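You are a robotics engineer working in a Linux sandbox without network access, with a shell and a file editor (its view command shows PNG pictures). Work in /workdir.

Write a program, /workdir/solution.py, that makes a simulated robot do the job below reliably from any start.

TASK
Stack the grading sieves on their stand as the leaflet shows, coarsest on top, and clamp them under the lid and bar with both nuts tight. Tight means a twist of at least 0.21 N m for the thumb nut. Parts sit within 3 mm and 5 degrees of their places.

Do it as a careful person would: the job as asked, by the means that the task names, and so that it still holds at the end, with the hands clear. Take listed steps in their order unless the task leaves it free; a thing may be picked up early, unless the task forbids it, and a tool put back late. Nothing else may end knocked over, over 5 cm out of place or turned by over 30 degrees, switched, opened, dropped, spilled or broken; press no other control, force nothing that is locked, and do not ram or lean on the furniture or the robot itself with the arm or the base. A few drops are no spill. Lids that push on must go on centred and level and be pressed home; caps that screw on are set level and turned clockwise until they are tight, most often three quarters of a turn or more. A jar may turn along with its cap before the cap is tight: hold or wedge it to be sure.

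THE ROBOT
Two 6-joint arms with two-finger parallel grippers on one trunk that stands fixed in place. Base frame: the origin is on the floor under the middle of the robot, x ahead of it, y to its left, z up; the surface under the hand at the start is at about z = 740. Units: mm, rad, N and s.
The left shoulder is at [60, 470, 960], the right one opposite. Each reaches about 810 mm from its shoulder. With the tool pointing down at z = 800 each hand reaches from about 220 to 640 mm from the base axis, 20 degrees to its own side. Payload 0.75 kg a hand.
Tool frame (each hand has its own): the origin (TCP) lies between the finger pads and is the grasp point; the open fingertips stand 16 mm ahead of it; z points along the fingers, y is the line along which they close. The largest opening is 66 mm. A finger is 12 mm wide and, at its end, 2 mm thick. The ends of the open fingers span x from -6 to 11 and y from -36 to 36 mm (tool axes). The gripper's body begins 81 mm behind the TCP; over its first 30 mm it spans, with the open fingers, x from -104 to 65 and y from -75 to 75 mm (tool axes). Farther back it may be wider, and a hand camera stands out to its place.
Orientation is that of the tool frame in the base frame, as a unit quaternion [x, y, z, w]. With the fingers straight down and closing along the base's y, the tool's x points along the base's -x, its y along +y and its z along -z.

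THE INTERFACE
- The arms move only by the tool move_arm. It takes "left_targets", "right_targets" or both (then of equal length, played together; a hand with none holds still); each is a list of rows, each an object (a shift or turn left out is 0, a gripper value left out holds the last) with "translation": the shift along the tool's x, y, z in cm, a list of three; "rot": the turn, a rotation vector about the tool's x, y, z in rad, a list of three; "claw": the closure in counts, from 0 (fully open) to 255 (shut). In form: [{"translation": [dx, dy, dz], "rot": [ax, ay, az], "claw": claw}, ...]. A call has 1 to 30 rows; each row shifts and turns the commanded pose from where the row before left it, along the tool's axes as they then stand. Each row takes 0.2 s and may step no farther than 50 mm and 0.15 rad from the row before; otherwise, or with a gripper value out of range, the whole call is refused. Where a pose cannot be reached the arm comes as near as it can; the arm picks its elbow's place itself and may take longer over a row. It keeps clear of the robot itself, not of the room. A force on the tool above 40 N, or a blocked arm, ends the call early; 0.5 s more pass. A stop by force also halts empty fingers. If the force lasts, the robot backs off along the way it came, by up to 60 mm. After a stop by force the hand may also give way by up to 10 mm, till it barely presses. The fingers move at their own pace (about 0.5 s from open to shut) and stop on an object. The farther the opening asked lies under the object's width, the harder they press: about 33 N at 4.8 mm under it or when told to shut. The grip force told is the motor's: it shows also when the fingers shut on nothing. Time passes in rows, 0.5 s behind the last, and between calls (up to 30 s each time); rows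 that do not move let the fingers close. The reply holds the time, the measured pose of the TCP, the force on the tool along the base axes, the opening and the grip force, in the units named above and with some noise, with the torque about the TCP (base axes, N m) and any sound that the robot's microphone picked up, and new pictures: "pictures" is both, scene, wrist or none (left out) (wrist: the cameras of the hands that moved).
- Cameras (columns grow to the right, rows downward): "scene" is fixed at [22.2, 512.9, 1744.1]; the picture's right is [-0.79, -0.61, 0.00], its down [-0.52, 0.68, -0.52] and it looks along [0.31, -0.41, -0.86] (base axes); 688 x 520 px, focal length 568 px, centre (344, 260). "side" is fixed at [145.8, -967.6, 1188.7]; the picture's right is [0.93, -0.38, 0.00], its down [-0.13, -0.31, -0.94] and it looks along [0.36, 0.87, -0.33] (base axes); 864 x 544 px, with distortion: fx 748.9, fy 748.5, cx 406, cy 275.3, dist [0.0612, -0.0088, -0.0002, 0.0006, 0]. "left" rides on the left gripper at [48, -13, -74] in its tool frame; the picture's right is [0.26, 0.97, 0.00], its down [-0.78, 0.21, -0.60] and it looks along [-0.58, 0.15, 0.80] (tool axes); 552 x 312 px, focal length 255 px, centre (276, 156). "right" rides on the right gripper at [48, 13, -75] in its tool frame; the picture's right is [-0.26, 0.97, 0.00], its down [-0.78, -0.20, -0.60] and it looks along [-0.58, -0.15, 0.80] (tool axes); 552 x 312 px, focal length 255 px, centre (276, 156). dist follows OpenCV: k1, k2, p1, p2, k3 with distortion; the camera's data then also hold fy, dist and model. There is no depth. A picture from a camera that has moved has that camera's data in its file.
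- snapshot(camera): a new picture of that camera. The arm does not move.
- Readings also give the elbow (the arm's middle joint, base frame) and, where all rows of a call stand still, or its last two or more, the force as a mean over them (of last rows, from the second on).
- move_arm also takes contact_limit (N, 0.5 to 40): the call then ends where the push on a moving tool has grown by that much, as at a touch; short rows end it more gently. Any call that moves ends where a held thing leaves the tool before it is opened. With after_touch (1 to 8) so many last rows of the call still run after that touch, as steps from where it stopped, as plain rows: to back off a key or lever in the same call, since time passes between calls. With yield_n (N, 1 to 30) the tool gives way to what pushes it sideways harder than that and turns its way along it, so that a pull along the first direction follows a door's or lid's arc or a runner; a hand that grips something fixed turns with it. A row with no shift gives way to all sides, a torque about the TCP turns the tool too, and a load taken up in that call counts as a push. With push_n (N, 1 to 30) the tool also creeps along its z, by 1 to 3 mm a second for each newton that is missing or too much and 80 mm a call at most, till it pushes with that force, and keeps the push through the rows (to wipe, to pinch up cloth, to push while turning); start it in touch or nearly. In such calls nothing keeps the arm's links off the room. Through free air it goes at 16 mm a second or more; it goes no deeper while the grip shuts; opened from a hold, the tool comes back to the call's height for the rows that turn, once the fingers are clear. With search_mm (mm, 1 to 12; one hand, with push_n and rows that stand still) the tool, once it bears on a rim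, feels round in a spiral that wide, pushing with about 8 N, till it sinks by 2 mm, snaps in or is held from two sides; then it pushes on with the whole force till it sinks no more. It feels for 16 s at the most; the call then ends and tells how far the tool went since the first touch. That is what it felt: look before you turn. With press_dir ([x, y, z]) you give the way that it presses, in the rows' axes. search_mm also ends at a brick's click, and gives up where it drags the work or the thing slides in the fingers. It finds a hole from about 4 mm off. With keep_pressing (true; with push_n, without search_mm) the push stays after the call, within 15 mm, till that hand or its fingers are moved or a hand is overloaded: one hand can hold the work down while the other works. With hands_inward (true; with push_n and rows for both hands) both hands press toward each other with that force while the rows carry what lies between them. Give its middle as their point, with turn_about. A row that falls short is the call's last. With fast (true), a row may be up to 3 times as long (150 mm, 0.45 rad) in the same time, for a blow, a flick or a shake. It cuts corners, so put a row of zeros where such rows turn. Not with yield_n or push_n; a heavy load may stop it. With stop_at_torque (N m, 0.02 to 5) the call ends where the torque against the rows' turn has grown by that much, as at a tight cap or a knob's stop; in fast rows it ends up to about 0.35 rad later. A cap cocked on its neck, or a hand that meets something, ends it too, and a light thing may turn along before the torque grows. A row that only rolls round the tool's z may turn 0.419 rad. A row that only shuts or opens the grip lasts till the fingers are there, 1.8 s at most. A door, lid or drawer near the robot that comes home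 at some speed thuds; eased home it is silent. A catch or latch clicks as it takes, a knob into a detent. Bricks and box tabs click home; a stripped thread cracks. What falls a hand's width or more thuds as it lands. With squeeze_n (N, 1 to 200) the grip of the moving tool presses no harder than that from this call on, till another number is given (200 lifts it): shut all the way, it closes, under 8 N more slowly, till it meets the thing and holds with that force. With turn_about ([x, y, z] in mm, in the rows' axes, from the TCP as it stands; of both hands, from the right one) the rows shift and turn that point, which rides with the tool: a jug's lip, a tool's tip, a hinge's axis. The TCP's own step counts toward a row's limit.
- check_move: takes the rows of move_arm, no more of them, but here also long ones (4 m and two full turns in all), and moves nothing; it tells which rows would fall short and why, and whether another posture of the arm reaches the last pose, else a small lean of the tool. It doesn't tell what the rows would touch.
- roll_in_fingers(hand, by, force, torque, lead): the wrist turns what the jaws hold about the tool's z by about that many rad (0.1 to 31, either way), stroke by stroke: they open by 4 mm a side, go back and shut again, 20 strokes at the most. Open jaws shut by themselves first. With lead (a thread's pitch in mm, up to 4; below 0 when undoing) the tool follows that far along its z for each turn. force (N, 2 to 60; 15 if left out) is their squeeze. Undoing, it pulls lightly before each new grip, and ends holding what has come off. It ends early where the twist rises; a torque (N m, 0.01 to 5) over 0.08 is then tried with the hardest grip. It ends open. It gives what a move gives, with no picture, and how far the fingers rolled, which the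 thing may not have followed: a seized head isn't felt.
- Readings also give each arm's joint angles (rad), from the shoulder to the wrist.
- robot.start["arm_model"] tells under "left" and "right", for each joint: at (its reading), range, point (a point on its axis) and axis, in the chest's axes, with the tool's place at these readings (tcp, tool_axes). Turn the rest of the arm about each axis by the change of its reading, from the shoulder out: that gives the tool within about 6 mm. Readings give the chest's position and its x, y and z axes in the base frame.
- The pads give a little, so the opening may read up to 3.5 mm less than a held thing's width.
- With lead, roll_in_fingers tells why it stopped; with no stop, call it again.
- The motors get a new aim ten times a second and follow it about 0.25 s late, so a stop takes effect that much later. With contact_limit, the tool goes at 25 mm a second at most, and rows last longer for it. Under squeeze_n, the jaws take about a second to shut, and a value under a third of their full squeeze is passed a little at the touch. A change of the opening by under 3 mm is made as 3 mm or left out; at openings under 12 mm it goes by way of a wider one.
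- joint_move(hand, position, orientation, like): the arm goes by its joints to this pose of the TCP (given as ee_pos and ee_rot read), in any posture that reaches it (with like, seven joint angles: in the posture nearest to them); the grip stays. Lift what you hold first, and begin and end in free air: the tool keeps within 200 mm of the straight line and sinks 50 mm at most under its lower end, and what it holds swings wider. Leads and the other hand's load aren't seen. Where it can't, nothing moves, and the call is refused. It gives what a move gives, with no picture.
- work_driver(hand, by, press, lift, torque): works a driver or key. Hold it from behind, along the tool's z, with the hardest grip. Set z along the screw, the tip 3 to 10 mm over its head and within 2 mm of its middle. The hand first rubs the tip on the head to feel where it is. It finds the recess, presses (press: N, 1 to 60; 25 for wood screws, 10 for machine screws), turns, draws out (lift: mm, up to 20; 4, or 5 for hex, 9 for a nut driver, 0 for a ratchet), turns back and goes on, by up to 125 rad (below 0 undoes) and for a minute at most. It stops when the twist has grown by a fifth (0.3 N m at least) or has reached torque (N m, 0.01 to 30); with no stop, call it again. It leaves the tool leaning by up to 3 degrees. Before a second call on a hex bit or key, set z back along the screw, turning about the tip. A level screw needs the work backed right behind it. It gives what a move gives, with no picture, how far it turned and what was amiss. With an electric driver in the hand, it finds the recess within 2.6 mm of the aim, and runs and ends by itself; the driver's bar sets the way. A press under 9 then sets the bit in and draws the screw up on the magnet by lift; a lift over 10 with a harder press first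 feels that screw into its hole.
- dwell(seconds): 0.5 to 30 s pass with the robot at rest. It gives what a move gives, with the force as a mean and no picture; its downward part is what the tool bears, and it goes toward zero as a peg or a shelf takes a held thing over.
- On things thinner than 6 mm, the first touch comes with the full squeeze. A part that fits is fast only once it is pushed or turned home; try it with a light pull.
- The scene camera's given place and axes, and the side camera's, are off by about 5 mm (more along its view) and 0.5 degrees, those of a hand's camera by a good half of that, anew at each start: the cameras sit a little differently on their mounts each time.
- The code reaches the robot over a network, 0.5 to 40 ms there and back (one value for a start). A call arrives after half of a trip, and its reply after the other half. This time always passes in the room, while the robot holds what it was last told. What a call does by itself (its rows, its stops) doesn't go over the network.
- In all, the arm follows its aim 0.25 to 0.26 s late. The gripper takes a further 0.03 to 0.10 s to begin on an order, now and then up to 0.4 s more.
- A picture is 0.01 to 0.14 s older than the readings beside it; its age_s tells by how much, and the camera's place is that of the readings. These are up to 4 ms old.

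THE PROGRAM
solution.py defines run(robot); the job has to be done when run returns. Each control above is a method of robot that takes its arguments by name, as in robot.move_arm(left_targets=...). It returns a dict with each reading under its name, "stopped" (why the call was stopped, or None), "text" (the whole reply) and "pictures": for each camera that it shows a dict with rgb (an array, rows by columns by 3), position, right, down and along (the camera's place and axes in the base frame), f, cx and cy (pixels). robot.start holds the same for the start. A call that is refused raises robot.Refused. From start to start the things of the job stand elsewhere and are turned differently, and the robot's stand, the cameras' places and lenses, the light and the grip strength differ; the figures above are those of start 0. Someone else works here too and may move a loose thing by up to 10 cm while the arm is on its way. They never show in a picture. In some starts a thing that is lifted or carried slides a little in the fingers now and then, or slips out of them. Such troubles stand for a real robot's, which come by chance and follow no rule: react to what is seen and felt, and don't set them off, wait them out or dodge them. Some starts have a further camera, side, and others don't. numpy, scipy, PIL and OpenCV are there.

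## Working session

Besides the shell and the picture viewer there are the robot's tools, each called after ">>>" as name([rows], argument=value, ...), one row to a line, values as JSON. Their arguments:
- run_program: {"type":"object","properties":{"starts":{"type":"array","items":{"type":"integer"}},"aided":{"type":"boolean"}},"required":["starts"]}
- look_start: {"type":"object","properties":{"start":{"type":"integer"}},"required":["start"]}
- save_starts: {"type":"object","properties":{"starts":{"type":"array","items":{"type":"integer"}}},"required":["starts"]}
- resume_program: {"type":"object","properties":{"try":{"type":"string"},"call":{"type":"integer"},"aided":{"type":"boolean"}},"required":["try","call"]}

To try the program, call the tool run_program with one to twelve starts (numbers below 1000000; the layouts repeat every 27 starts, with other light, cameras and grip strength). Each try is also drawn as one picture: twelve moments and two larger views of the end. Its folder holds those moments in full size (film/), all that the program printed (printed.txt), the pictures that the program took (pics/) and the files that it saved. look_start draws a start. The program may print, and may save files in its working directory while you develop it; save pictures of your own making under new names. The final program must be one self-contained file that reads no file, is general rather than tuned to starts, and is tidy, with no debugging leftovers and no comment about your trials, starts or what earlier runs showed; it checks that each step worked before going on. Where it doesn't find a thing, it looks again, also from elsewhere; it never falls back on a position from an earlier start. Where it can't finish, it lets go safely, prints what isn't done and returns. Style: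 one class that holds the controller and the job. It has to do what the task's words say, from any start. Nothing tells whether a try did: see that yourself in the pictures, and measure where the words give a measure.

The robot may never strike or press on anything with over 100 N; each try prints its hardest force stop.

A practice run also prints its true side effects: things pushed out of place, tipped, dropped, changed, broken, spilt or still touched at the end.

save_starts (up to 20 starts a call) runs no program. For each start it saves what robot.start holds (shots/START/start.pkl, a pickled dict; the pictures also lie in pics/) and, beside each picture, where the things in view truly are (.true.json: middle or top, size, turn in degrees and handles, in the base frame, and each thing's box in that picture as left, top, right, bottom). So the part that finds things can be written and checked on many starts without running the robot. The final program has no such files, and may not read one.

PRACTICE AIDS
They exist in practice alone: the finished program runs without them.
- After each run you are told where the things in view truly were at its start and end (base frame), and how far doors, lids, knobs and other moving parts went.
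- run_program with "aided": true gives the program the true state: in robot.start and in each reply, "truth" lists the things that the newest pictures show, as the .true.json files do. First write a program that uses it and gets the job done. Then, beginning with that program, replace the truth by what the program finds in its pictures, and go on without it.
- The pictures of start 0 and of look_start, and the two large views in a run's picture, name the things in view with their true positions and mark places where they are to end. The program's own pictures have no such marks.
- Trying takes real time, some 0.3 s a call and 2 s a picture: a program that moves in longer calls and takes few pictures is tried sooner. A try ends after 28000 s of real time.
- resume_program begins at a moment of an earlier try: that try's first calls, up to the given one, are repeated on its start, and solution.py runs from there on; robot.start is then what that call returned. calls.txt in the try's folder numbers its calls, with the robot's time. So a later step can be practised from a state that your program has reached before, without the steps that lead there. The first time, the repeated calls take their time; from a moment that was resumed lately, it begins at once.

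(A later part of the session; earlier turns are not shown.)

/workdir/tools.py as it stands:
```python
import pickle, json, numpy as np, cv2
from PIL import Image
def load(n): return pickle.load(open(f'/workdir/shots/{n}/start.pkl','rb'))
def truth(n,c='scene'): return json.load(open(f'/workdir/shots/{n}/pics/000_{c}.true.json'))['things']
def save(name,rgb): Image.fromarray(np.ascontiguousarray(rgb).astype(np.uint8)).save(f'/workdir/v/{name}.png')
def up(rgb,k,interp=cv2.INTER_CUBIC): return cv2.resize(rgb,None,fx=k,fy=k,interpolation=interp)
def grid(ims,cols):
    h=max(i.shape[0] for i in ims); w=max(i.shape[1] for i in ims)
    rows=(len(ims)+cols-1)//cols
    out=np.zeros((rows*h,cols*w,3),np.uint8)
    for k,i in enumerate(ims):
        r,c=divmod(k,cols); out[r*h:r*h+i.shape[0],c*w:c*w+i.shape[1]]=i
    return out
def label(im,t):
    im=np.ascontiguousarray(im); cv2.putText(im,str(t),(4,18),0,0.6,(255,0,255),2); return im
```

>>> run_program(starts=[0], aided=true)

```text
start 0: the program ran to its end; ended at 39 s after 38 calls; force stops 0; side effects: none; picture: runs/003_start0/film.png
truly, at the start (base frame, mm): sieve stand middle [564.0, 32.0, 854.0], turned -87.0 degrees; catch pan middle [457.0, -235.0, 762.0], turned -88.0 degrees; grading sieve middle [368.0, 417.0, 762.0], turned -130.0 degrees; grading sieve middle [461.0, -371.0, 762.0], turned -88.0 degrees; grading sieve middle [648.0, 413.0, 762.0], turned 162.0 degrees; grading sieve middle [403.0, -69.0, 754.0], turned -35.0 degrees; grading sieve middle [468.0, 258.0, 762.0], turned -89.0 degrees; grading sieve middle [603.0, 260.0, 762.0], turned -89.0 degrees; sieve lid middle [646.0, -412.0, 760.0], turned 40.0 degrees; clamp bar middle [359.0, -306.0, 760.0], turned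 -88.0 degrees; thumb nut middle [443.0, 108.0, 748.0], turned -97.0 degrees; thumb nut middle [428.0, 38.0, 748.0], turned -37.0 degrees; parts board middle [494.0, -302.0, 747.0], turned -88.0 degrees; parts board middle [502.0, 327.0, 744.0], turned -89.0 degrees
truly, at the end (base frame, mm): sieve stand middle [564.0, 32.0, 854.0], turned -87.0 degrees; catch pan middle [457.0, -235.0, 762.0], turned -88.0 degrees; grading sieve middle [368.0, 417.0, 762.0], turned -130.0 degrees; grading sieve middle [461.0, -371.0, 762.0], turned -88.0 degrees; grading sieve middle [648.0, 413.0, 762.0], turned 162.0 degrees; grading sieve middle [403.0, -69.0, 754.0], turned -35.0 degrees; grading sieve middle [468.0, 258.0, 762.0], turned -89.0 degrees; grading sieve middle [603.0, 260.0, 762.0], turned -89.0 degrees; sieve lid middle [646.0, -412.0, 760.0], turned 40.0 degrees; clamp bar middle [359.0, -306.0, 760.0], turned -88.0 degrees; thumb nut middle [443.0, 108.0, 748.0], turned -97.0 degrees; thumb nut middle [428.0, 38.0, 748.0], turned -37.0 degrees; parts board middle [494.0, -302.0, 747.0], turned -88.0 degrees; parts board middle [502.0, 327.0, 744.0], turned -89.0 degrees; washing tub middle [696.0, -735.0, 770.0], turned -90.0 degrees; tea towel middle [680.0, -754.0, 768.0], its own corners [[687.0, -655.0, 749.0], [787.0, -697.0, 745.0], [743.0, -754.0, 775.0], [563.0, -746.0, 745.0]], 17% lying open
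0.18, -0.06] None
left [400. 300. 906.] t 20.6 err [-3.2  0.9 -7.3] [-0.23  1.03  0.  ] F [-0.9, 0.5, -5.7] [-0.08, -0.19, -0.02] None
left [400. 300. 908.] t 21.4 err [-3.5  1.1 -8. ] [-0.11  1.26  0.  ] F [0.5, -1.1, -4.8] [-0.09, -0.22, -0.06] None
left [400. 300. 906.] t 22.1 err [-3.3  1.  -5.8] [-0.11  1.26  0.  ] F [1.6, -1.3, -3.3] [0.06, 0.11, -0.06] None
left [400. 300. 904.] t 22.8 err [-2.5  0.5 -3.5] [-0.23  1.03  0.  ] F [1.8, -0.2, -2.1] [0.09, 0.19, -0.03] None
left [400. 300. 902.] t 23.5 err [-1.1 -0.2 -1.7] [-0.46  0.69  0.  ] F [3.2, -2.0, 0.6] [0.07, 0.22, -0.02] None
left [400. 300. 900.] t 24.2 err [-0.1 -0.6  0.3] [-0.46  0.46  0.  ] F [3.1, -1.2, -0.3] [0.1, 0.18, -0.03] None
left [400. 300. 900.] t 25.3 err [-0.3 -1.1  0.3] [-0.57  0.46  0.  ] F [3.1, -0.9, 1.3] [0.1, 0.2, -0.05] None
left [400. 300. 900.] t 28.3 err [-0.3 -1.1  0.1] [-0.41  0.24  0.49] F [0.1, -0.3, 1.2] [0.05, 0.07, 0.04] None
left [420. 150. 900.] t 30.0 err [-2.1  2.3  3.4] [-0.36  0.03 -0.18] F [-8.7, 7.1, -0.1] [-0.22, -0.03, 0.03] None
left [400. 100. 860.] t 31.3 err [-1.1  1.7  3.1] [-0.21  0.15  0.08] F [-7.4, 8.0, -0.1] [-0.12, -0.11, -0.01] None
left hand would fall short: row 1 (row 1: joint 2 at its end (1 is at the shoulder); short by 94.0 mm and 0.0 rad; no clear posture reaches the last pose from here)
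right [ 380. -300.  860.] t 33.3 err [-0.2  0.6  5.8] [ 0.11 -0.46 -0.23] F [1.2, 0.8, 4.2] [-0.15, 0.1, 0.04] None
right [ 420. -330.  860.] t 36.2 err [-3.   2.3  1.5] [ 0.24  0.08 -0.08] F [-8.7, -2.7, 0.1] [0.18, -0.24, -0.07] None
right [ 590. -400.  860.] t 39.1 err [-3.4  2.4 -1.1] [0.46 0.23 0.34] F [-13.2, -1.2, 0.0] [0.02, -0.27, 0.02] None
t: 39.1
left_ee_pos: [399.3, 100.8, 863.3]
left_ee_rot: [0.173, 0.985, -0.002, 0.0]
left_ft_force: [-3.1, 3.8, 0.4]
left_moment: [0.0, -0.03, -0.01]
left_width: 0.0
left_grip_force: 25.6
left_joint angles: [0.826, 0.614, 0.0, 1.325, 0.005, 1.203, 0.476]
left_elbow: [209.9, 307.0, 1171.1]
right_ee_pos: [586.6, -397.6, 858.9]
right_ee_rot: [-0.003, 1.0, 0.004, -0.002]
right_ft_force: [-13.2, -1.2, 0.0]
right_moment: [0.02, -0.27, 0.02]
right_width: 66.0
right_grip_force: 0.1
right_joint angles: [0.133, 0.731, 0.0, 1.127, 0.009, 1.286, 0.124]
right_elbow: [302.0, -437.0, 1144.0]
right joints allow a turn about the tool's z of: [2.793, -3.142]
chest position: [0.0, -0.2, 960.0]
chest axes: [[1.0, 0.0, 0.0], [0.0, 1.0, 0.0], [0.0, 0.0, 1.0]]
dict_keys(['stopped', 'text', 'taken', 'truth', 'pictures']) taken
```

```bash
cd /workdir; ls runs runs/003_start0 runs/003_start0/pics | head -70; cut -c1-400 runs/003_start0/printed.txt | head -62; head -5 runs/003_start0/calls.txt | cut -c1-300
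```

```text
runs:
003_start0

runs/003_start0:
calls.txt
film
film.png
log.pkl
pics
printed.txt
solution.py

runs/003_start0/pics:
000_left.json
000_left.png
000_right.json
000_right.png
000_scene.json
000_scene.png
000_side.json
000_side.png
001_left.json
001_left.png
003_left.json
003_left.png
005_left.json
005_left.png
006_left.json
006_left.png
034_left.json
034_left.png
035_left.json
035_left.png
037_left.json
037_left.png
037_scene.json
037_scene.png
038_left.json
038_left.png
038_scene.json
038_scene.png
040_right.json
040_right.png
041_right.json
041_right.png
042_right.json
042_right.png
042_scene.json
042_scene.png
043_side.json
043_side.png
['Refused', 'start']
[{'name': 'sieve stand', 'centre': [564.0, 32.0, 854.0], 'size': [190.0, 130.0, 229.0], 'yaw': -87.0, 'tilt': 0, 'foot_top_z': [740.0, 969.0]}]
left [ 300.  300. 1000.] t 2.2 err [-0.9 -3.1 -2. ] [-0.46  0.    0.  ] F [5.3, -4.0, 1.0] [0.01, -0.19, -0.04] None
t: 2.2
left_ee_pos: [299.1, 296.9, 998.0]
left_ee_rot: [0.0, 1.0, -0.004, 0.0]
left_ft_force: [5.3, -4.0, 1.0]
left_moment: [0.01, -0.19, -0.04]
left_width: 66.0
left_grip_force: 0.0
left_joint angles: [0.621, -0.188, 0.0, 1.988, 0.007, 1.339, 0.62]
left_elbow: [62.1, 468.9, 1265.9]
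right_ee_pos: [363.4, -205.9, 1046.9]
right_ee_rot: [-0.002, 1.0, -0.005, -0.005]
right_ft_force: [-3.3, -2.9, -2.3]
right_moment: [0.16, -0.08, -0.06]
right_width: 66.0
right_grip_force: 0.1
right_joint angles: [0.717, 0.155, 0.0, 1.417, -0.002, 1.583, 0.712]
right_elbow: [139.0, -401.0, 1247.1]
left joints allow a turn about the tool's z of: [3.665, -2.443]
chest position: [0.0, -0.2, 960.0]
chest axes: [[1.0, 0.0, 0.0], [0.0, 1.0, 0.0], [0.0, 0.0, 1.0]]
t: 3.7
left_ee_pos: [298.4, 297.9, 998.3]
left_ee_rot: [0.0, 1.0, -0.004, -0.001]
left_ft_force: [5.3, -4.4, 0.3]
left_mean force: [6.33, -4.82, 0.6]
left_moment: [0.0, -0.22, 0.01]
left_width: 66.0
left_grip_force: 0.0
left_joint angles: [0.621, -0.192, 0.0, 1.991, 0.007, 1.34, 0.62]
left_elbow: [61.0, 469.0, 1265.8]
right_ee_pos: [363.5, -205.8, 1046.9]
right_ee_rot: [-0.002, 1.0, -0.005, -0.004]
right_ft_force: [-1.9, -1.6, -2.9]
right_mean force: [-2.76, -2.63, -1.86]
right_moment: [0.1, -0.08, 0.04]
right_width: 66.0
right_grip_force: 0.1
right_joint angles: [0.717, 0.155, 0.0, 1.417, -0.002, 1.583, 0.712]
right_elbow: [139.0, -401.0, 1247.1]
chest position: [0.0, -0.2, 960.0]
chest axes: [[1.0, 0.0, 0.0], [0.0, 1.0, 0.0], [0.0, 0.0, 1.0]]
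left [400. 300. 900.] t 5.2 err [-3.9  2.2  1.2] [-0.46  0.34  0.  ] F [-6.8, 3.3, 0.1] [0.18, 0.16, -0.05] None
left [400. 300. 850.] t 6.1 err [ 1.9 -1.3  5.8] [-0.8  -0.34  0.11] F [1.7, 0.3, 3.2] [0.14, 0.09, -0.02] None
left [400. 300. 900.] t 7.0 err [-2.8  0.8 -7.9] [-0.11  1.26  0.  ] F [0.0, -0.1, -4.8] [-0.05, -0.2, -0.01] None
left [402. 300. 900.] t 7.8 err [-3.3 -0.2 -6. ] [-0.23  1.03  0.  ] F [-2.6, 0.8, -4.5] [-0.05, -0.22, -0.04] None
left [404. 300. 900.] t 8.5 err [-2.5 -0.9 -3.1] [-0.46  0.69  0.  ] F [-4.3, 1.6, -2.0] [-0.07, -0.21, 0.0] None
left [406. 300. 900.] t 9.2 err [-3.  -0.9 -2.3] [-0.46  0.46  0.  ] F [-4.6, 1.5, -3.0] [-0.05, -0.21, 0.04] None
left [408. 300. 900.] t 9.9 err [-1.8 -0.8  1.1] [-0.57  0.23  0.  ] F [-6.8, 3.4, -1.7] [-0.05, -0.2, -0.03] None
left [406. 300. 900.] t 10.6 err [ 0.4 -0.9  1.2] [-0.69  0.11  0.  ] F [-2.5, 0.8, 0.7] [0.04, -0.03, -0.01] None
left [404. 300. 900.] t 11.3 err [ 2.3 -0.9  1.2] [-0.57  0.11  0.  ] F [4.1, -0.5, 1.0] [0.11, 0.16, -0.03] None
left [402. 300. 900.] t 12.1 err [ 2.3 -0.9 -0.6] [-0.46  0.34  0.  ] F [6.5, -2.3, 1.2] [0.1, 0.2, -0.05] None
left [400. 300. 900.] t 12.8 err [ 1.8 -0.8 -2.7] [-0.46  0.69  0.  ] F [8.5, -4.4, -0.9] [0.13, 0.17, -0.05] None
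left [400. 302. 900.] t 13.5 err [ 0.6 -2.2 -3.8] [-0.34  0.8   0.  ] F [8.6, -3.9, -0.3] [0.16, 0.22, -0.05] None
left [400. 304. 900.] t 14.2 err [ 0.2 -1.4 -3.7] [-0.34  0.92  0.  ] F [8.5, -5.0, -1.6] [0.12, 0.17, 0.02] None
left [400. 306. 900.] t 14.9 err [-0.5 -2.3 -4.8] [-0.34  0.92  0.  ] F [9.3, -4.6, -1.9] [0.11, 0.18, -0.01] None
left [400. 308. 900.] t 15.6 err [-0.5 -1.9 -3.9] [-0.34  0.92  0.  ] F [8.5, -4.8, -0.4] [0.12, 0.19, -0.03] None
left [400. 306. 900.] t 16.4 err [-0.8  0.1 -3.9] [-0.34  0.92  0.11] F [5.2, -2.7, -1.9] [0.06, 0.06, -0.04] None
left [400. 304. 900.] t 17.1 err [-1.8  0.6 -3.9] [-0.34  0.8   0.  ] F [3.4, -1.9, -2.1] [0.06, -0.01, -0.01] None
1 2.2 s move_arm
2 3.7 s dwell
3 5.2 s move_arm
4 6.1 s move_arm
5 7.0 s move_arm
```

View /workdir/runs/003_start0/film.png

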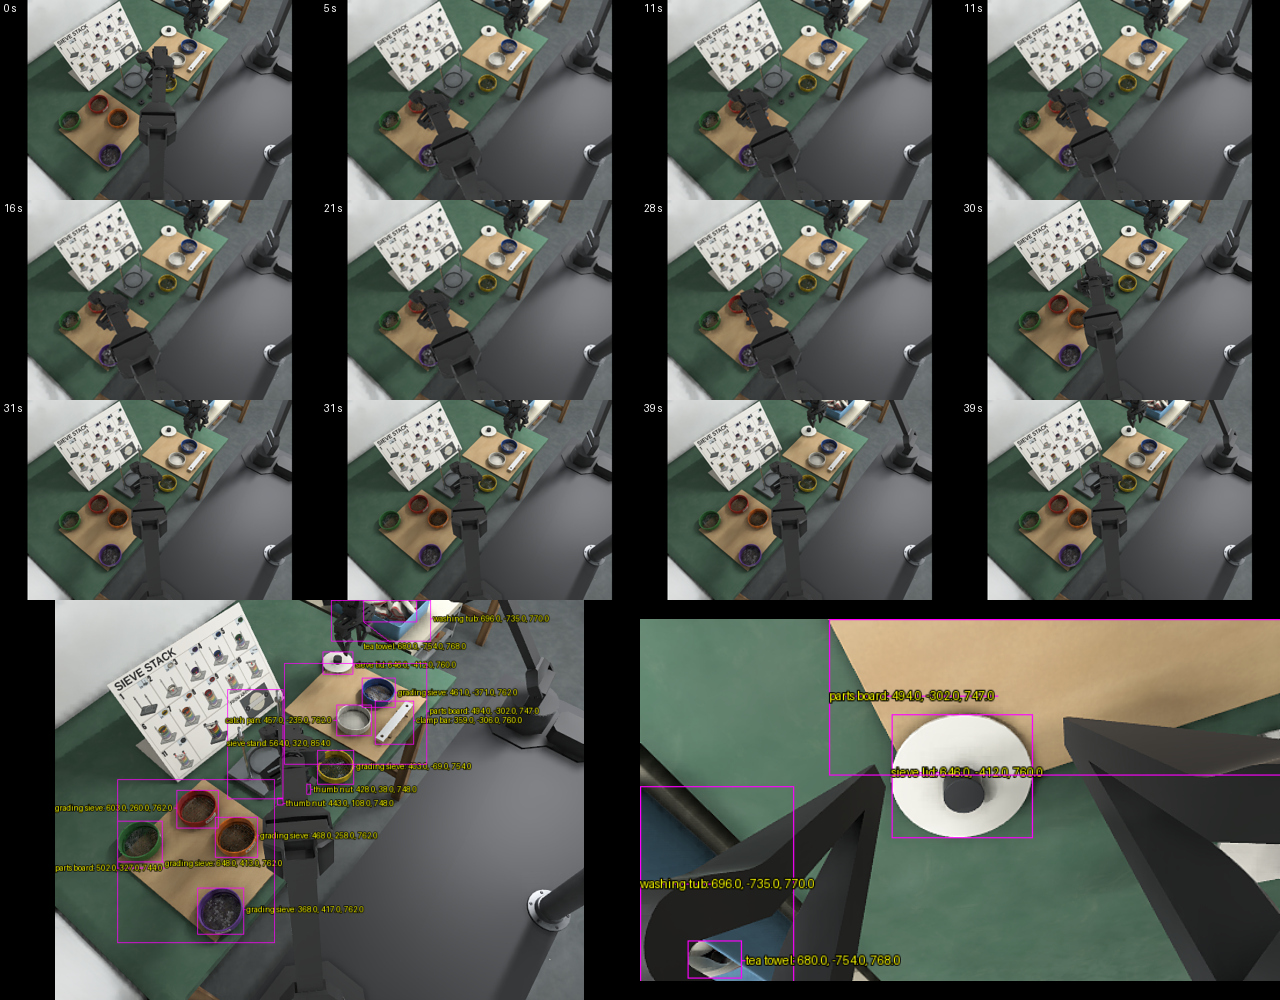

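```bash
cd /workdir; python3 -c "
from tools import *
import glob
fs=['003_left','005_left','034_left','035_left','037_left','038_left','040_right','041_right','042_right']
save('a',grid([label(np.array(Image.open(f'runs/003_start0/pics/{f}.png').convert('RGB')),f) for f in fs],3))
im=np.array(Image.open('runs/003_start0/pics/043_side.png').convert('RGB'))
save('b',up(im,2))
"
```

```text
(no output)
```

View /workdir/v/a.png

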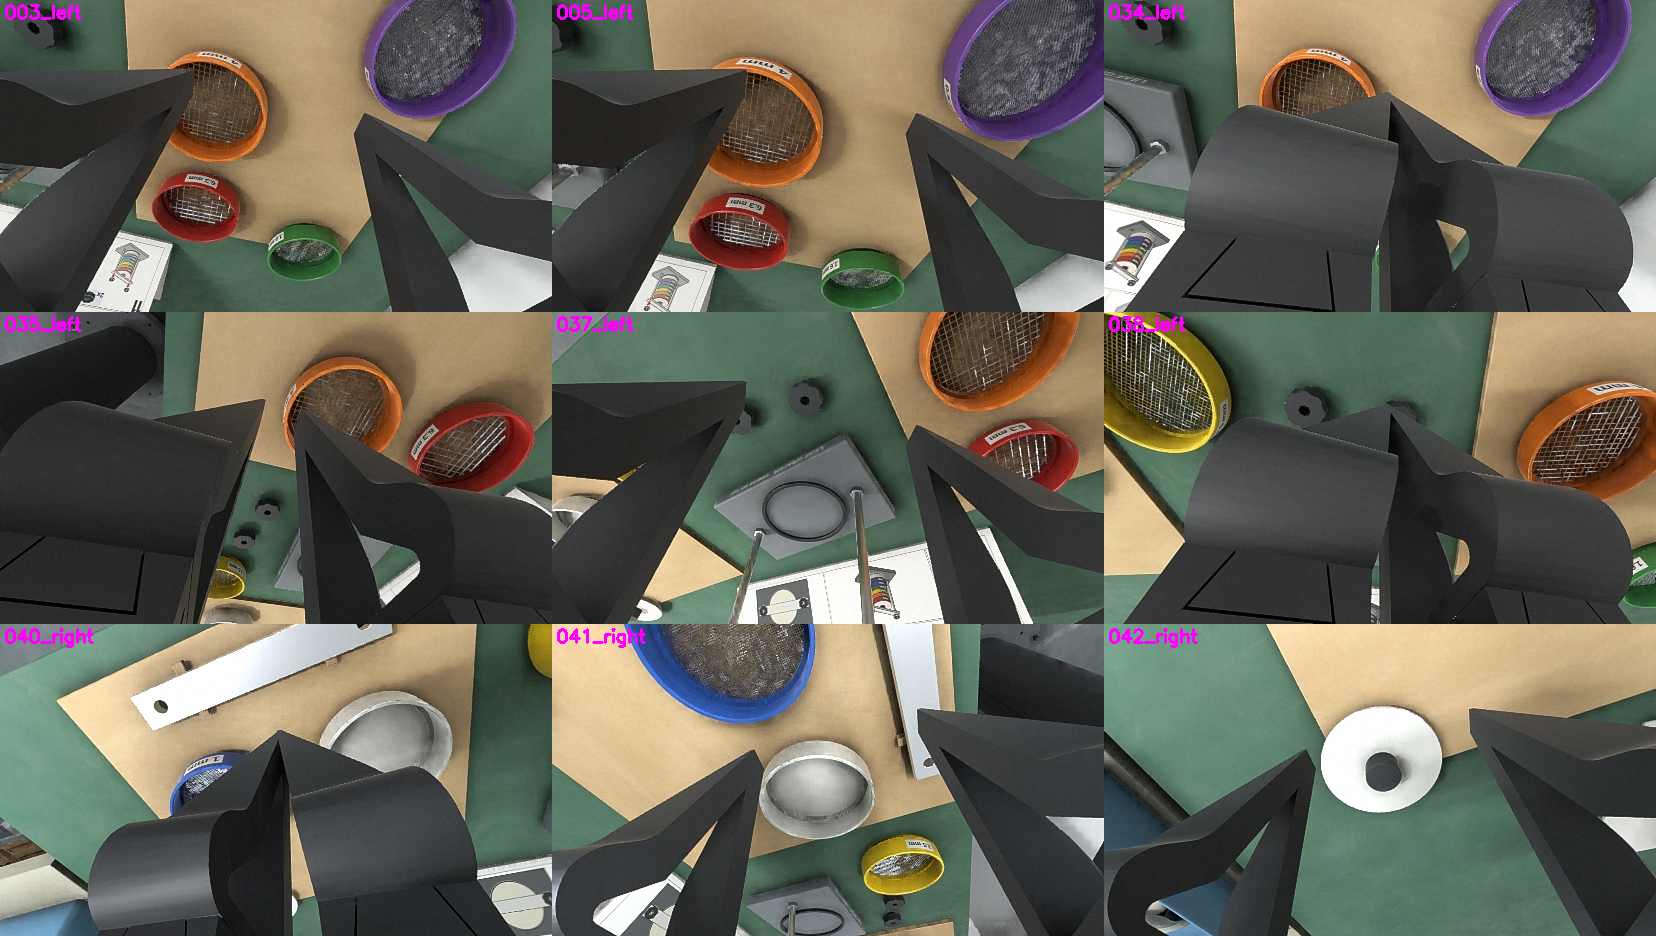

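View /workdir/v/b.png

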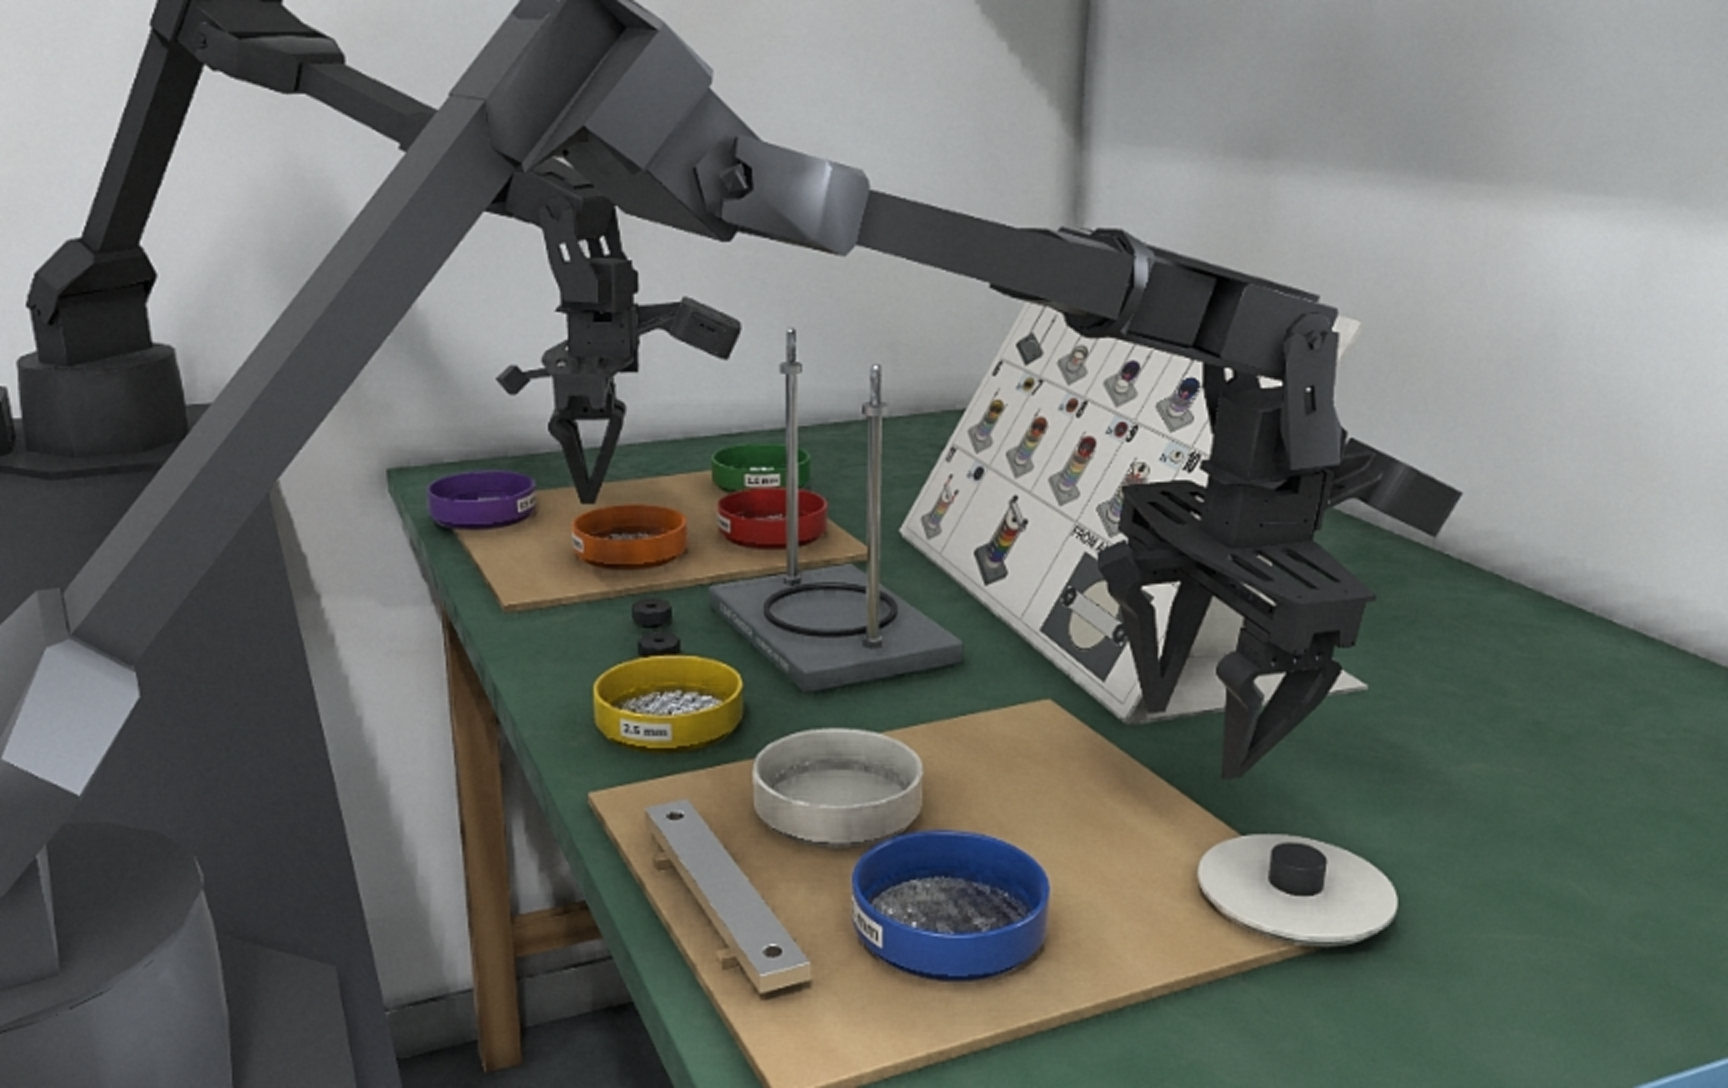

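```bash
cd /workdir; cat > dev.py <<'E'
import pickle, numpy as np
from scipy.spatial.transform import Rotation as Ro
np.set_printoptions(suppress=True,precision=2,linewidth=200)
SH={'left':np.array([60,470,960.]),'right':np.array([60,-470,960.])}; SG={'left':-1,'right':1}
def Rz(a): c,s=np.cos(a),np.sin(a); return np.array([[c,-s,0],[s,c,0],[0,0,1.]])
def Ry(a): c,s=np.cos(a),np.sin(a); return np.array([[c,0,s],[0,1,0],[-s,0,c]])
def Rx(a): c,s=np.cos(a),np.sin(a); return np.array([[1,0,0],[0,c,-s],[0,s,c]])
def rv2R(v): return Ro.from_rotvec(v).as_matrix()
def R2rv(R): return Ro.from_matrix(R).as_rotvec()
LO=np.array([-3.054,-1.815,0.035,-3.054,-1.8326,-3.054]); HI=np.array([3.054,1.2217,3.1067,3.054,2.199,3.054])
L3=199.7
def fk(h,q,full=False):
    s=SG[h]; R0=Rz(s*q[0]); R1=R0@Ry(q[1]); e=SH[h]+R1@[60,0,300]; R2=R1@Ry(q[2]); w=e+R2@[0,0,300]
    R3=R2@Rz(s*q[3]); R4=R3@Ry(q[4]); R5=R4@Rz(s*q[5]); p=w+R5@[0,0,L3]
    if full: return p,R5,[SH[h],SH[h],e,w,w,w],[s*R0[:,2],R1[:,1],R2[:,1],s*R3[:,2],R4[:,1],s*R5[:,2]]
    return p,R5
def ik(h,p,R):
    s=SG[h]; w=np.array(p)-R[:,2]*L3-SH[h]; a=np.arctan2(w[1],w[0]); r=np.hypot(w[0],w[1]); d=np.hypot(r,w[2]); L1=np.hypot(60,300); off=np.arctan2(60,300)
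    c=(d*d-L1*L1-300**2)/(2*L1*300)
    if abs(c)>1: return None
    b=np.arccos(c); u=np.arctan2(r,w[2])-np.arctan2(300*np.sin(b),L1+300*np.cos(b))
    q1=u-off; q2=b+off
    M=(Rz(a)@Ry(q1+q2)).T@R
    q4=np.arccos(np.clip(M[2,2],-1,1)); q3=np.arctan2(M[1,2],M[0,2]); q5=np.arctan2(M[2,1],-M[2,0])
    return np.array([s*a,q1,q2,s*q3,q4,s*q5])
def ok(q): return q is not None and (q>LO).all() and (q<HI).all()
def down(yaw,lean=0,roll=0):
    "yaw: heading of tool -x (camera's view); lean: tip swings toward heading"
    return Rz(np.radians(yaw))@Ry(-np.radians(lean))@Rx(np.radians(roll))@np.diag([-1.,1,-1])
def pose(r,h): return np.array(r[h+'_ee_pos']),Ro.from_quat(r[h+'_ee_rot']).as_matrix()
def joints(r,h): return np.array(r[h+'_joint angles'])[[0,1,3,4,5,6]]
class Dev:
    def __init__(s,robot):
        s.robot=robot; s.r=robot.start; s.log=[dict(r=robot.start,h=None,tag='start')]
        s.cmd={h:pose(s.r,h) for h in SH}
    def rows(s,h,p,R,step=30,claw=None,n=None):
        p0,R0=s.cmd[h]; rv=R2rv(R0.T@R)
        n=n or int(max(1,np.ceil(np.linalg.norm(p-p0)/step),np.ceil(np.linalg.norm(rv)/0.14)))
        rows=[];Rk=R0
        for k in range(n):
            row={'translation':list(Rk.T@(p-p0)/n/10),'rot':list(rv/n)}
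            if claw is not None: row['claw']=claw
            rows.append(row); Rk=Rk@rv2R(rv/n)
        return rows
    def go(s,h,p,R=None,step=30,claw=None,tag='',n=None,still=0,quiet=False,**kw):
        p=np.array(p,float); R=s.cmd[h][1] if R is None else R
        q=ik(h,p,R)
        if not ok(q): print('UNREACHABLE',h,p,q); return None
        rows=s.rows(h,p,R,step,claw,n)+[{}]*still
        rows=[r or {'translation':[0,0,0]} for r in rows]
        r=s.robot.move_arm(**{h+'_targets':rows},**kw); s.r=r
        s.cmd[h]=(p,R); pm,Rm=pose(r,h)
        if not quiet: print(tag,h[0],p,'t',r['t'],'err',pm-p,np.degrees(R2rv(Rm@R.T)),'F',r[h+'_ft_force'],r[h+'_moment'],'w',r[h+'_width'],r[h+'_grip_force'],r['stopped'] or '',r.get('sound',''))
        s.log.append(dict(r=r,h=h,tag=tag,cmd=(p,R),qc=q))
        if r['stopped']: s.cmd[h]=(pm,Rm)
        return r
    def save(s): pickle.dump(s.log,open('log.pkl','wb'))
E
cat > solution.py <<'E'
import sys; sys.path.insert(0,'/workdir')
from dev import *
def run(robot):
    d=Dev(robot); P=dict(pictures='wrist',still=1)
    rng=np.random.default_rng(0)
    L='left';Rr='right'
    d.go(Rr,[300,-300,1000],down(0))
    d.go(L,[350,350,1040],down(0),**P)
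    # stand at (518,236)
    for p,a in [([380,300,1000],(-20,0)),([430,290,1040],(-25,-20)),([480,260,1040],(-30,-30)),([400,300,980],(-25,25)),([420,280,960],(-22,40)),([400,290,850],(-22,30)),([410,330,850],(-35,10)),([400,400,900],(-50,10)),([400,400,1000],(-50,30)),([400,400,860],(30,20))]:
        d.go(L,p,down(*a),**P)
    d.go(L,[420,470,790],down(0,45),**P)
    d.go(L,[470,490,800],down(0,30),**P)
    d.go(L,[500,490,840],down(0,0),**P)
    d.go(L,[450,460,790],down(0,0),**P)
    d.go(L,[420,460,775],down(0,40),**P)
    d.go(L,[420,460,900],down(0,0))
    for k in range(45):
        p=np.array([rng.uniform(300,480),rng.uniform(420,560),rng.uniform(830,1000)])
        yaw=rng.uniform(-70,70)
        if k%3==0: yaw=rng.uniform(-150,150)
        R=down(yaw,rng.uniform(-15,10),rng.uniform(-8,8))
        q0=ik(L,*d.cmd[L]);q1=ik(L,p,R)
        if not ok(q1): continue
        if abs(q1[5]-q0[5])>2.8: d.go(L,p,down(0),quiet=True)
        d.go(L,p,R,tag='cal',quiet=True,**P)
    d.go(Rr,[300,-60,900],down(0,0),**P)
    d.go(Rr,[310,-110,800],down(0,0),**P)
    d.go(Rr,[320,-170,800],down(90,20),**P)
    d.go(Rr,[320,-170,900],down(0,0))
    d.go(Rr,[540,-190,800],down(15,30),**P)
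    d.go(Rr,[570,-200,800],down(25,10),**P)
    d.go(Rr,[500,-200,900],down(25,0),**P)
    d.go(Rr,[380,-30,830],down(45,0),**P)
    d.save()
E
```

```text
(no output)
```

>>> run_program(starts=[9], aided=true)

```text
start 9: the program ran to its end; ended at 163 s after 71 calls; force stops 0; side effects: none; picture: runs/004_start9/film.png
truly, at the start (base frame, mm): sieve stand middle [518.0, 236.0, 854.0], turned 67.0 degrees; catch pan middle [424.0, 8.0, 762.0], turned -93.0 degrees; grading sieve middle [322.0, 594.0, 762.0], turned 77.0 degrees; grading sieve middle [428.0, -162.0, 762.0], turned 28.0 degrees; grading sieve middle [594.0, 719.0, 761.0], turned 62.0 degrees; grading sieve middle [559.0, 1.0, 762.0], turned -93.0 degrees; grading sieve middle [328.0, 258.0, 754.0], turned -135.0 degrees; grading sieve middle [563.0, 492.0, 762.0], turned -90.0 degrees; sieve lid middle [633.0, -172.0, 758.0], turned 179.0 degrees; clamp bar middle [321.0, -55.0, 760.0], turned -93.0 degrees; thumb nut middle [460.0, 459.0, 756.0], turned -119.0 degrees; thumb nut middle [331.0, 484.0, 756.0], turned -90.0 degrees; parts board middle [455.0, -62.0, 747.0], turned -93.0 degrees
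truly, at the end (base frame, mm): sieve stand middle [518.0, 236.0, 854.0], turned 67.0 degrees; catch pan middle [424.0, 8.0, 762.0], turned -93.0 degrees; grading sieve middle [322.0, 594.0, 762.0], turned 77.0 degrees; grading sieve middle [428.0, -162.0, 762.0], turned 28.0 degrees; grading sieve middle [594.0, 719.0, 761.0], turned 62.0 degrees; grading sieve middle [559.0, 1.0, 762.0], turned -93.0 degrees; grading sieve middle [328.0, 258.0, 754.0], turned -135.0 degrees; grading sieve middle [563.0, 492.0, 762.0], turned -90.0 degrees; sieve lid middle [633.0, -172.0, 758.0], turned 179.0 degrees; clamp bar middle [321.0, -55.0, 760.0], turned -93.0 degrees; thumb nut middle [460.0, 459.0, 756.0], turned -119.0 degrees; thumb nut middle [331.0, 484.0, 756.0], turned -90.0 degrees; parts board middle [455.0, -62.0, 747.0], turned -93.0 degrees; parts board middle [463.0, 559.0, 744.0], turned -90.0 degrees; leaflet middle [754.0, 198.0, 873.0], turned -92.0 degrees
 
UNREACHABLE left [ 480.  260. 1040.] None
 l [400. 300. 980.] t 8.7 err [ 1.1 -0.4 -2.5] [-0.02  0.52  0.  ] F [8.9, -3.3, 0.8] [0.02, 0.2, -0.01] w 66.0 0.1  
 l [420. 280. 960.] t 9.8 err [ 1.2 -0.1  4.5] [-0.49 -0.32  0.24] F [1.4, 0.1, 4.2] [0.05, 0.21, 0.08] w 66.0 0.1  
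 l [400. 290. 850.] t 11.3 err [ 2.2 -3.8  4.6] [-0.67 -0.57  0.02] F [1.2, -0.8, 4.8] [0.12, 0.15, 0.14] w 66.0 0.0  
 l [410. 330. 850.] t 12.7 err [-2.4 -1.7  0.4] [-0.43  0.03 -0.19] F [-6.2, 2.1, 0.8] [-0.02, -0.2, -0.06] w 66.0 0.0  
 l [400. 400. 900.] t 14.0 err [ 0.7 -3.2 -3.7] [-0.28  0.76 -0.16] F [5.1, -1.1, -3.7] [0.04, -0.26, -0.03] w 66.0 0.1  
 l [ 400.  400. 1000.] t 15.5 err [-1.2 -2.2 -4.6] [-0.07  0.73 -0.22] F [3.2, -1.5, -3.8] [0.19, -0.18, 0.07] w 66.0 0.1  
 l [400. 400. 860.] t 18.5 err [-1.3 -0.4 -0.2] [-0.3   0.12  0.21] F [-6.3, 3.4, 0.6] [-0.16, -0.14, 0.0] w 66.0 0.1  
UNREACHABLE left [420. 470. 790.] [-0.    0.33  2.59 -3.14  0.57 -3.14]
 l [470. 490. 800.] t 20.2 err [-6.5 -8.5  1.8] [-0.16  1.04  1.03] F [-5.4, -0.8, 3.2] [0.02, 0.21, -0.08] w 66.0 0.1  
 l [500. 490. 840.] t 21.7 err [-3.8 -7.1  0.9] [-0.8   0.46  1.49] F [-8.7, 0.3, 0.2] [-0.04, -0.21, 0.04] w 66.0 0.0  
 l [450. 460. 790.] t 23.1 err [-4.4 -6.8 -3.6] [-0.57  1.49  1.15] F [9.6, 0.7, -5.5] [0.06, 0.19, -0.08] w 66.0 0.1  
UNREACHABLE left [420. 460. 775.] [ 0.04  0.36  2.55 -3.08  0.46  3.12]
 l [420. 460. 900.] t 24.4 err [-3.2 -7.1 -5.5] [-0.8   1.72  1.37] F [0.6, 0.1, -4.6] [-0.06, -0.16, 0.01] w 66.0 0.0  
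 r [300. -60. 900.] t 147.0 err [-2.1 -1.1  0.4] [ 0.46 -0.23  0.  ] F [-4.3, -7.9, -1.5] [0.23, -0.06, -0.05] w 66.0 0.0  
 r [ 310. -110.  800.] t 148.5 err [0.5 3.7 5.6] [ 0.69 -0.46  0.11] F [0.2, 0.6, 2.9] [-0.26, 0.09, 0.01] w 66.0 0.0  
 r [ 320. -170.  800.] t 151.6 err [-1.3  1.8 -3.1] [0.03 0.46 0.16] F [6.7, 5.5, -6.0] [-0.07, -0.01, 0.07] w 66.0 0.0  
 r [ 320. -170.  900.] t 154.7 err [-1.8 -2.3 -4.3] [ 0.    0.46 -0.11] F [-0.8, -1.1, -3.8] [0.25, -0.14, -0.01] w 66.0 0.1  
 r [ 540. -190.  800.] t 157.2 err [-4.8  0.4  1.5] [ 0.54  0.63 -0.43] F [-6.2, -5.4, 3.9] [-0.08, 0.2, -0.14] w 66.0 0.0  
 r [ 570. -200.  800.] t 158.5 err [-2.7  2.2  1.1] [ 0.46  0.23 -0.26] F [-10.9, -5.4, 1.3] [0.02, -0.19, 0.01] w 66.0 0.1  
 r [ 500. -200.  900.] t 160.3 err [ -3.    0.  -10.6] [-0.02  1.17  0.07] F [8.0, 4.9, -2.7] [0.04, -0.25, 0.0] w 66.0 0.0  
 r [380. -30. 830.] t 162.6 err [0.6 1.9 2.1] [0.32 0.13 0.03] F [-7.8, -10.6, -0.1] [0.15, -0.03, 0.01] w 66.0 0.0
```

```bash
cd /workdir; cat >> tools.py <<'E'
def runlog(name): return pickle.load(open(f'/workdir/runs/{name}/log.pkl','rb'))
E
python3 -c "
from tools import *
L=runlog('004_start9')
I=[(i,e) for i,e in enumerate(L) if e['h'] and e['r'].get('pictures')]
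print([(i,e['h'][0],e['tag']) for i,e in I])
ims=[label(e['r']['pictures'][e['h']]['rgb'].copy(),i) for i,e in I if e['tag']!='cal']
save('a',grid(ims,3))
"
```

```text
[(2, 'l', ''), (3, 'l', ''), (4, 'l', ''), (5, 'l', ''), (6, 'l', ''), (7, 'l', ''), (8, 'l', ''), (9, 'l', ''), (10, 'l', ''), (11, 'l', ''), (12, 'l', ''), (13, 'l', ''), (14, 'l', ''), (16, 'l', 'cal'), (17, 'l', 'cal'), (18, 'l', 'cal'), (19, 'l', 'cal'), (20, 'l', 'cal'), (21, 'l', 'cal'), (22, 'l', 'cal'), (23, 'l', 'cal'), (24, 'l', 'cal'), (25, 'l', 'cal'), (26, 'l', 'cal'), (27, 'l', 'cal'), (28, 'l', 'cal'), (29, 'l', 'cal'), (30, 'l', 'cal'), (32, 'l', 'cal'), (33, 'l', 'cal'), (34, 'l', 'cal'), (36, 'l', 'cal'), (37, 'l', 'cal'), (38, 'l', 'cal'), (39, 'l', 'cal'), (40, 'l', 'cal'), (41, 'l', 'cal'), (42, 'l', 'cal'), (43, 'l', 'cal'), (44, 'l', 'cal'), (45, 'l', 'cal'), (46, 'l', 'cal'), (47, 'l', 'cal'), (48, 'l', 'cal'), (50, 'l', 'cal'), (51, 'l', 'cal'), (52, 'l', 'cal'), (53, 'l', 'cal'), (54, 'l', 'cal'), (55, 'l', 'cal'), (56, 'l', 'cal'), (57, 'l', 'cal'), (58, 'l', 'cal'), (59, 'l', 'cal'), (60, 'l', 'cal'), (61, 'l', 'cal'), (62, 'l', 'cal'), (63, 'l', 'cal'), (64, 'r', ''), (65, 'r', ''), (66, 'r', ''), (68, 'r', ''), (69, 'r', ''), (70, 'r', ''), (71, 'r', '')]
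```

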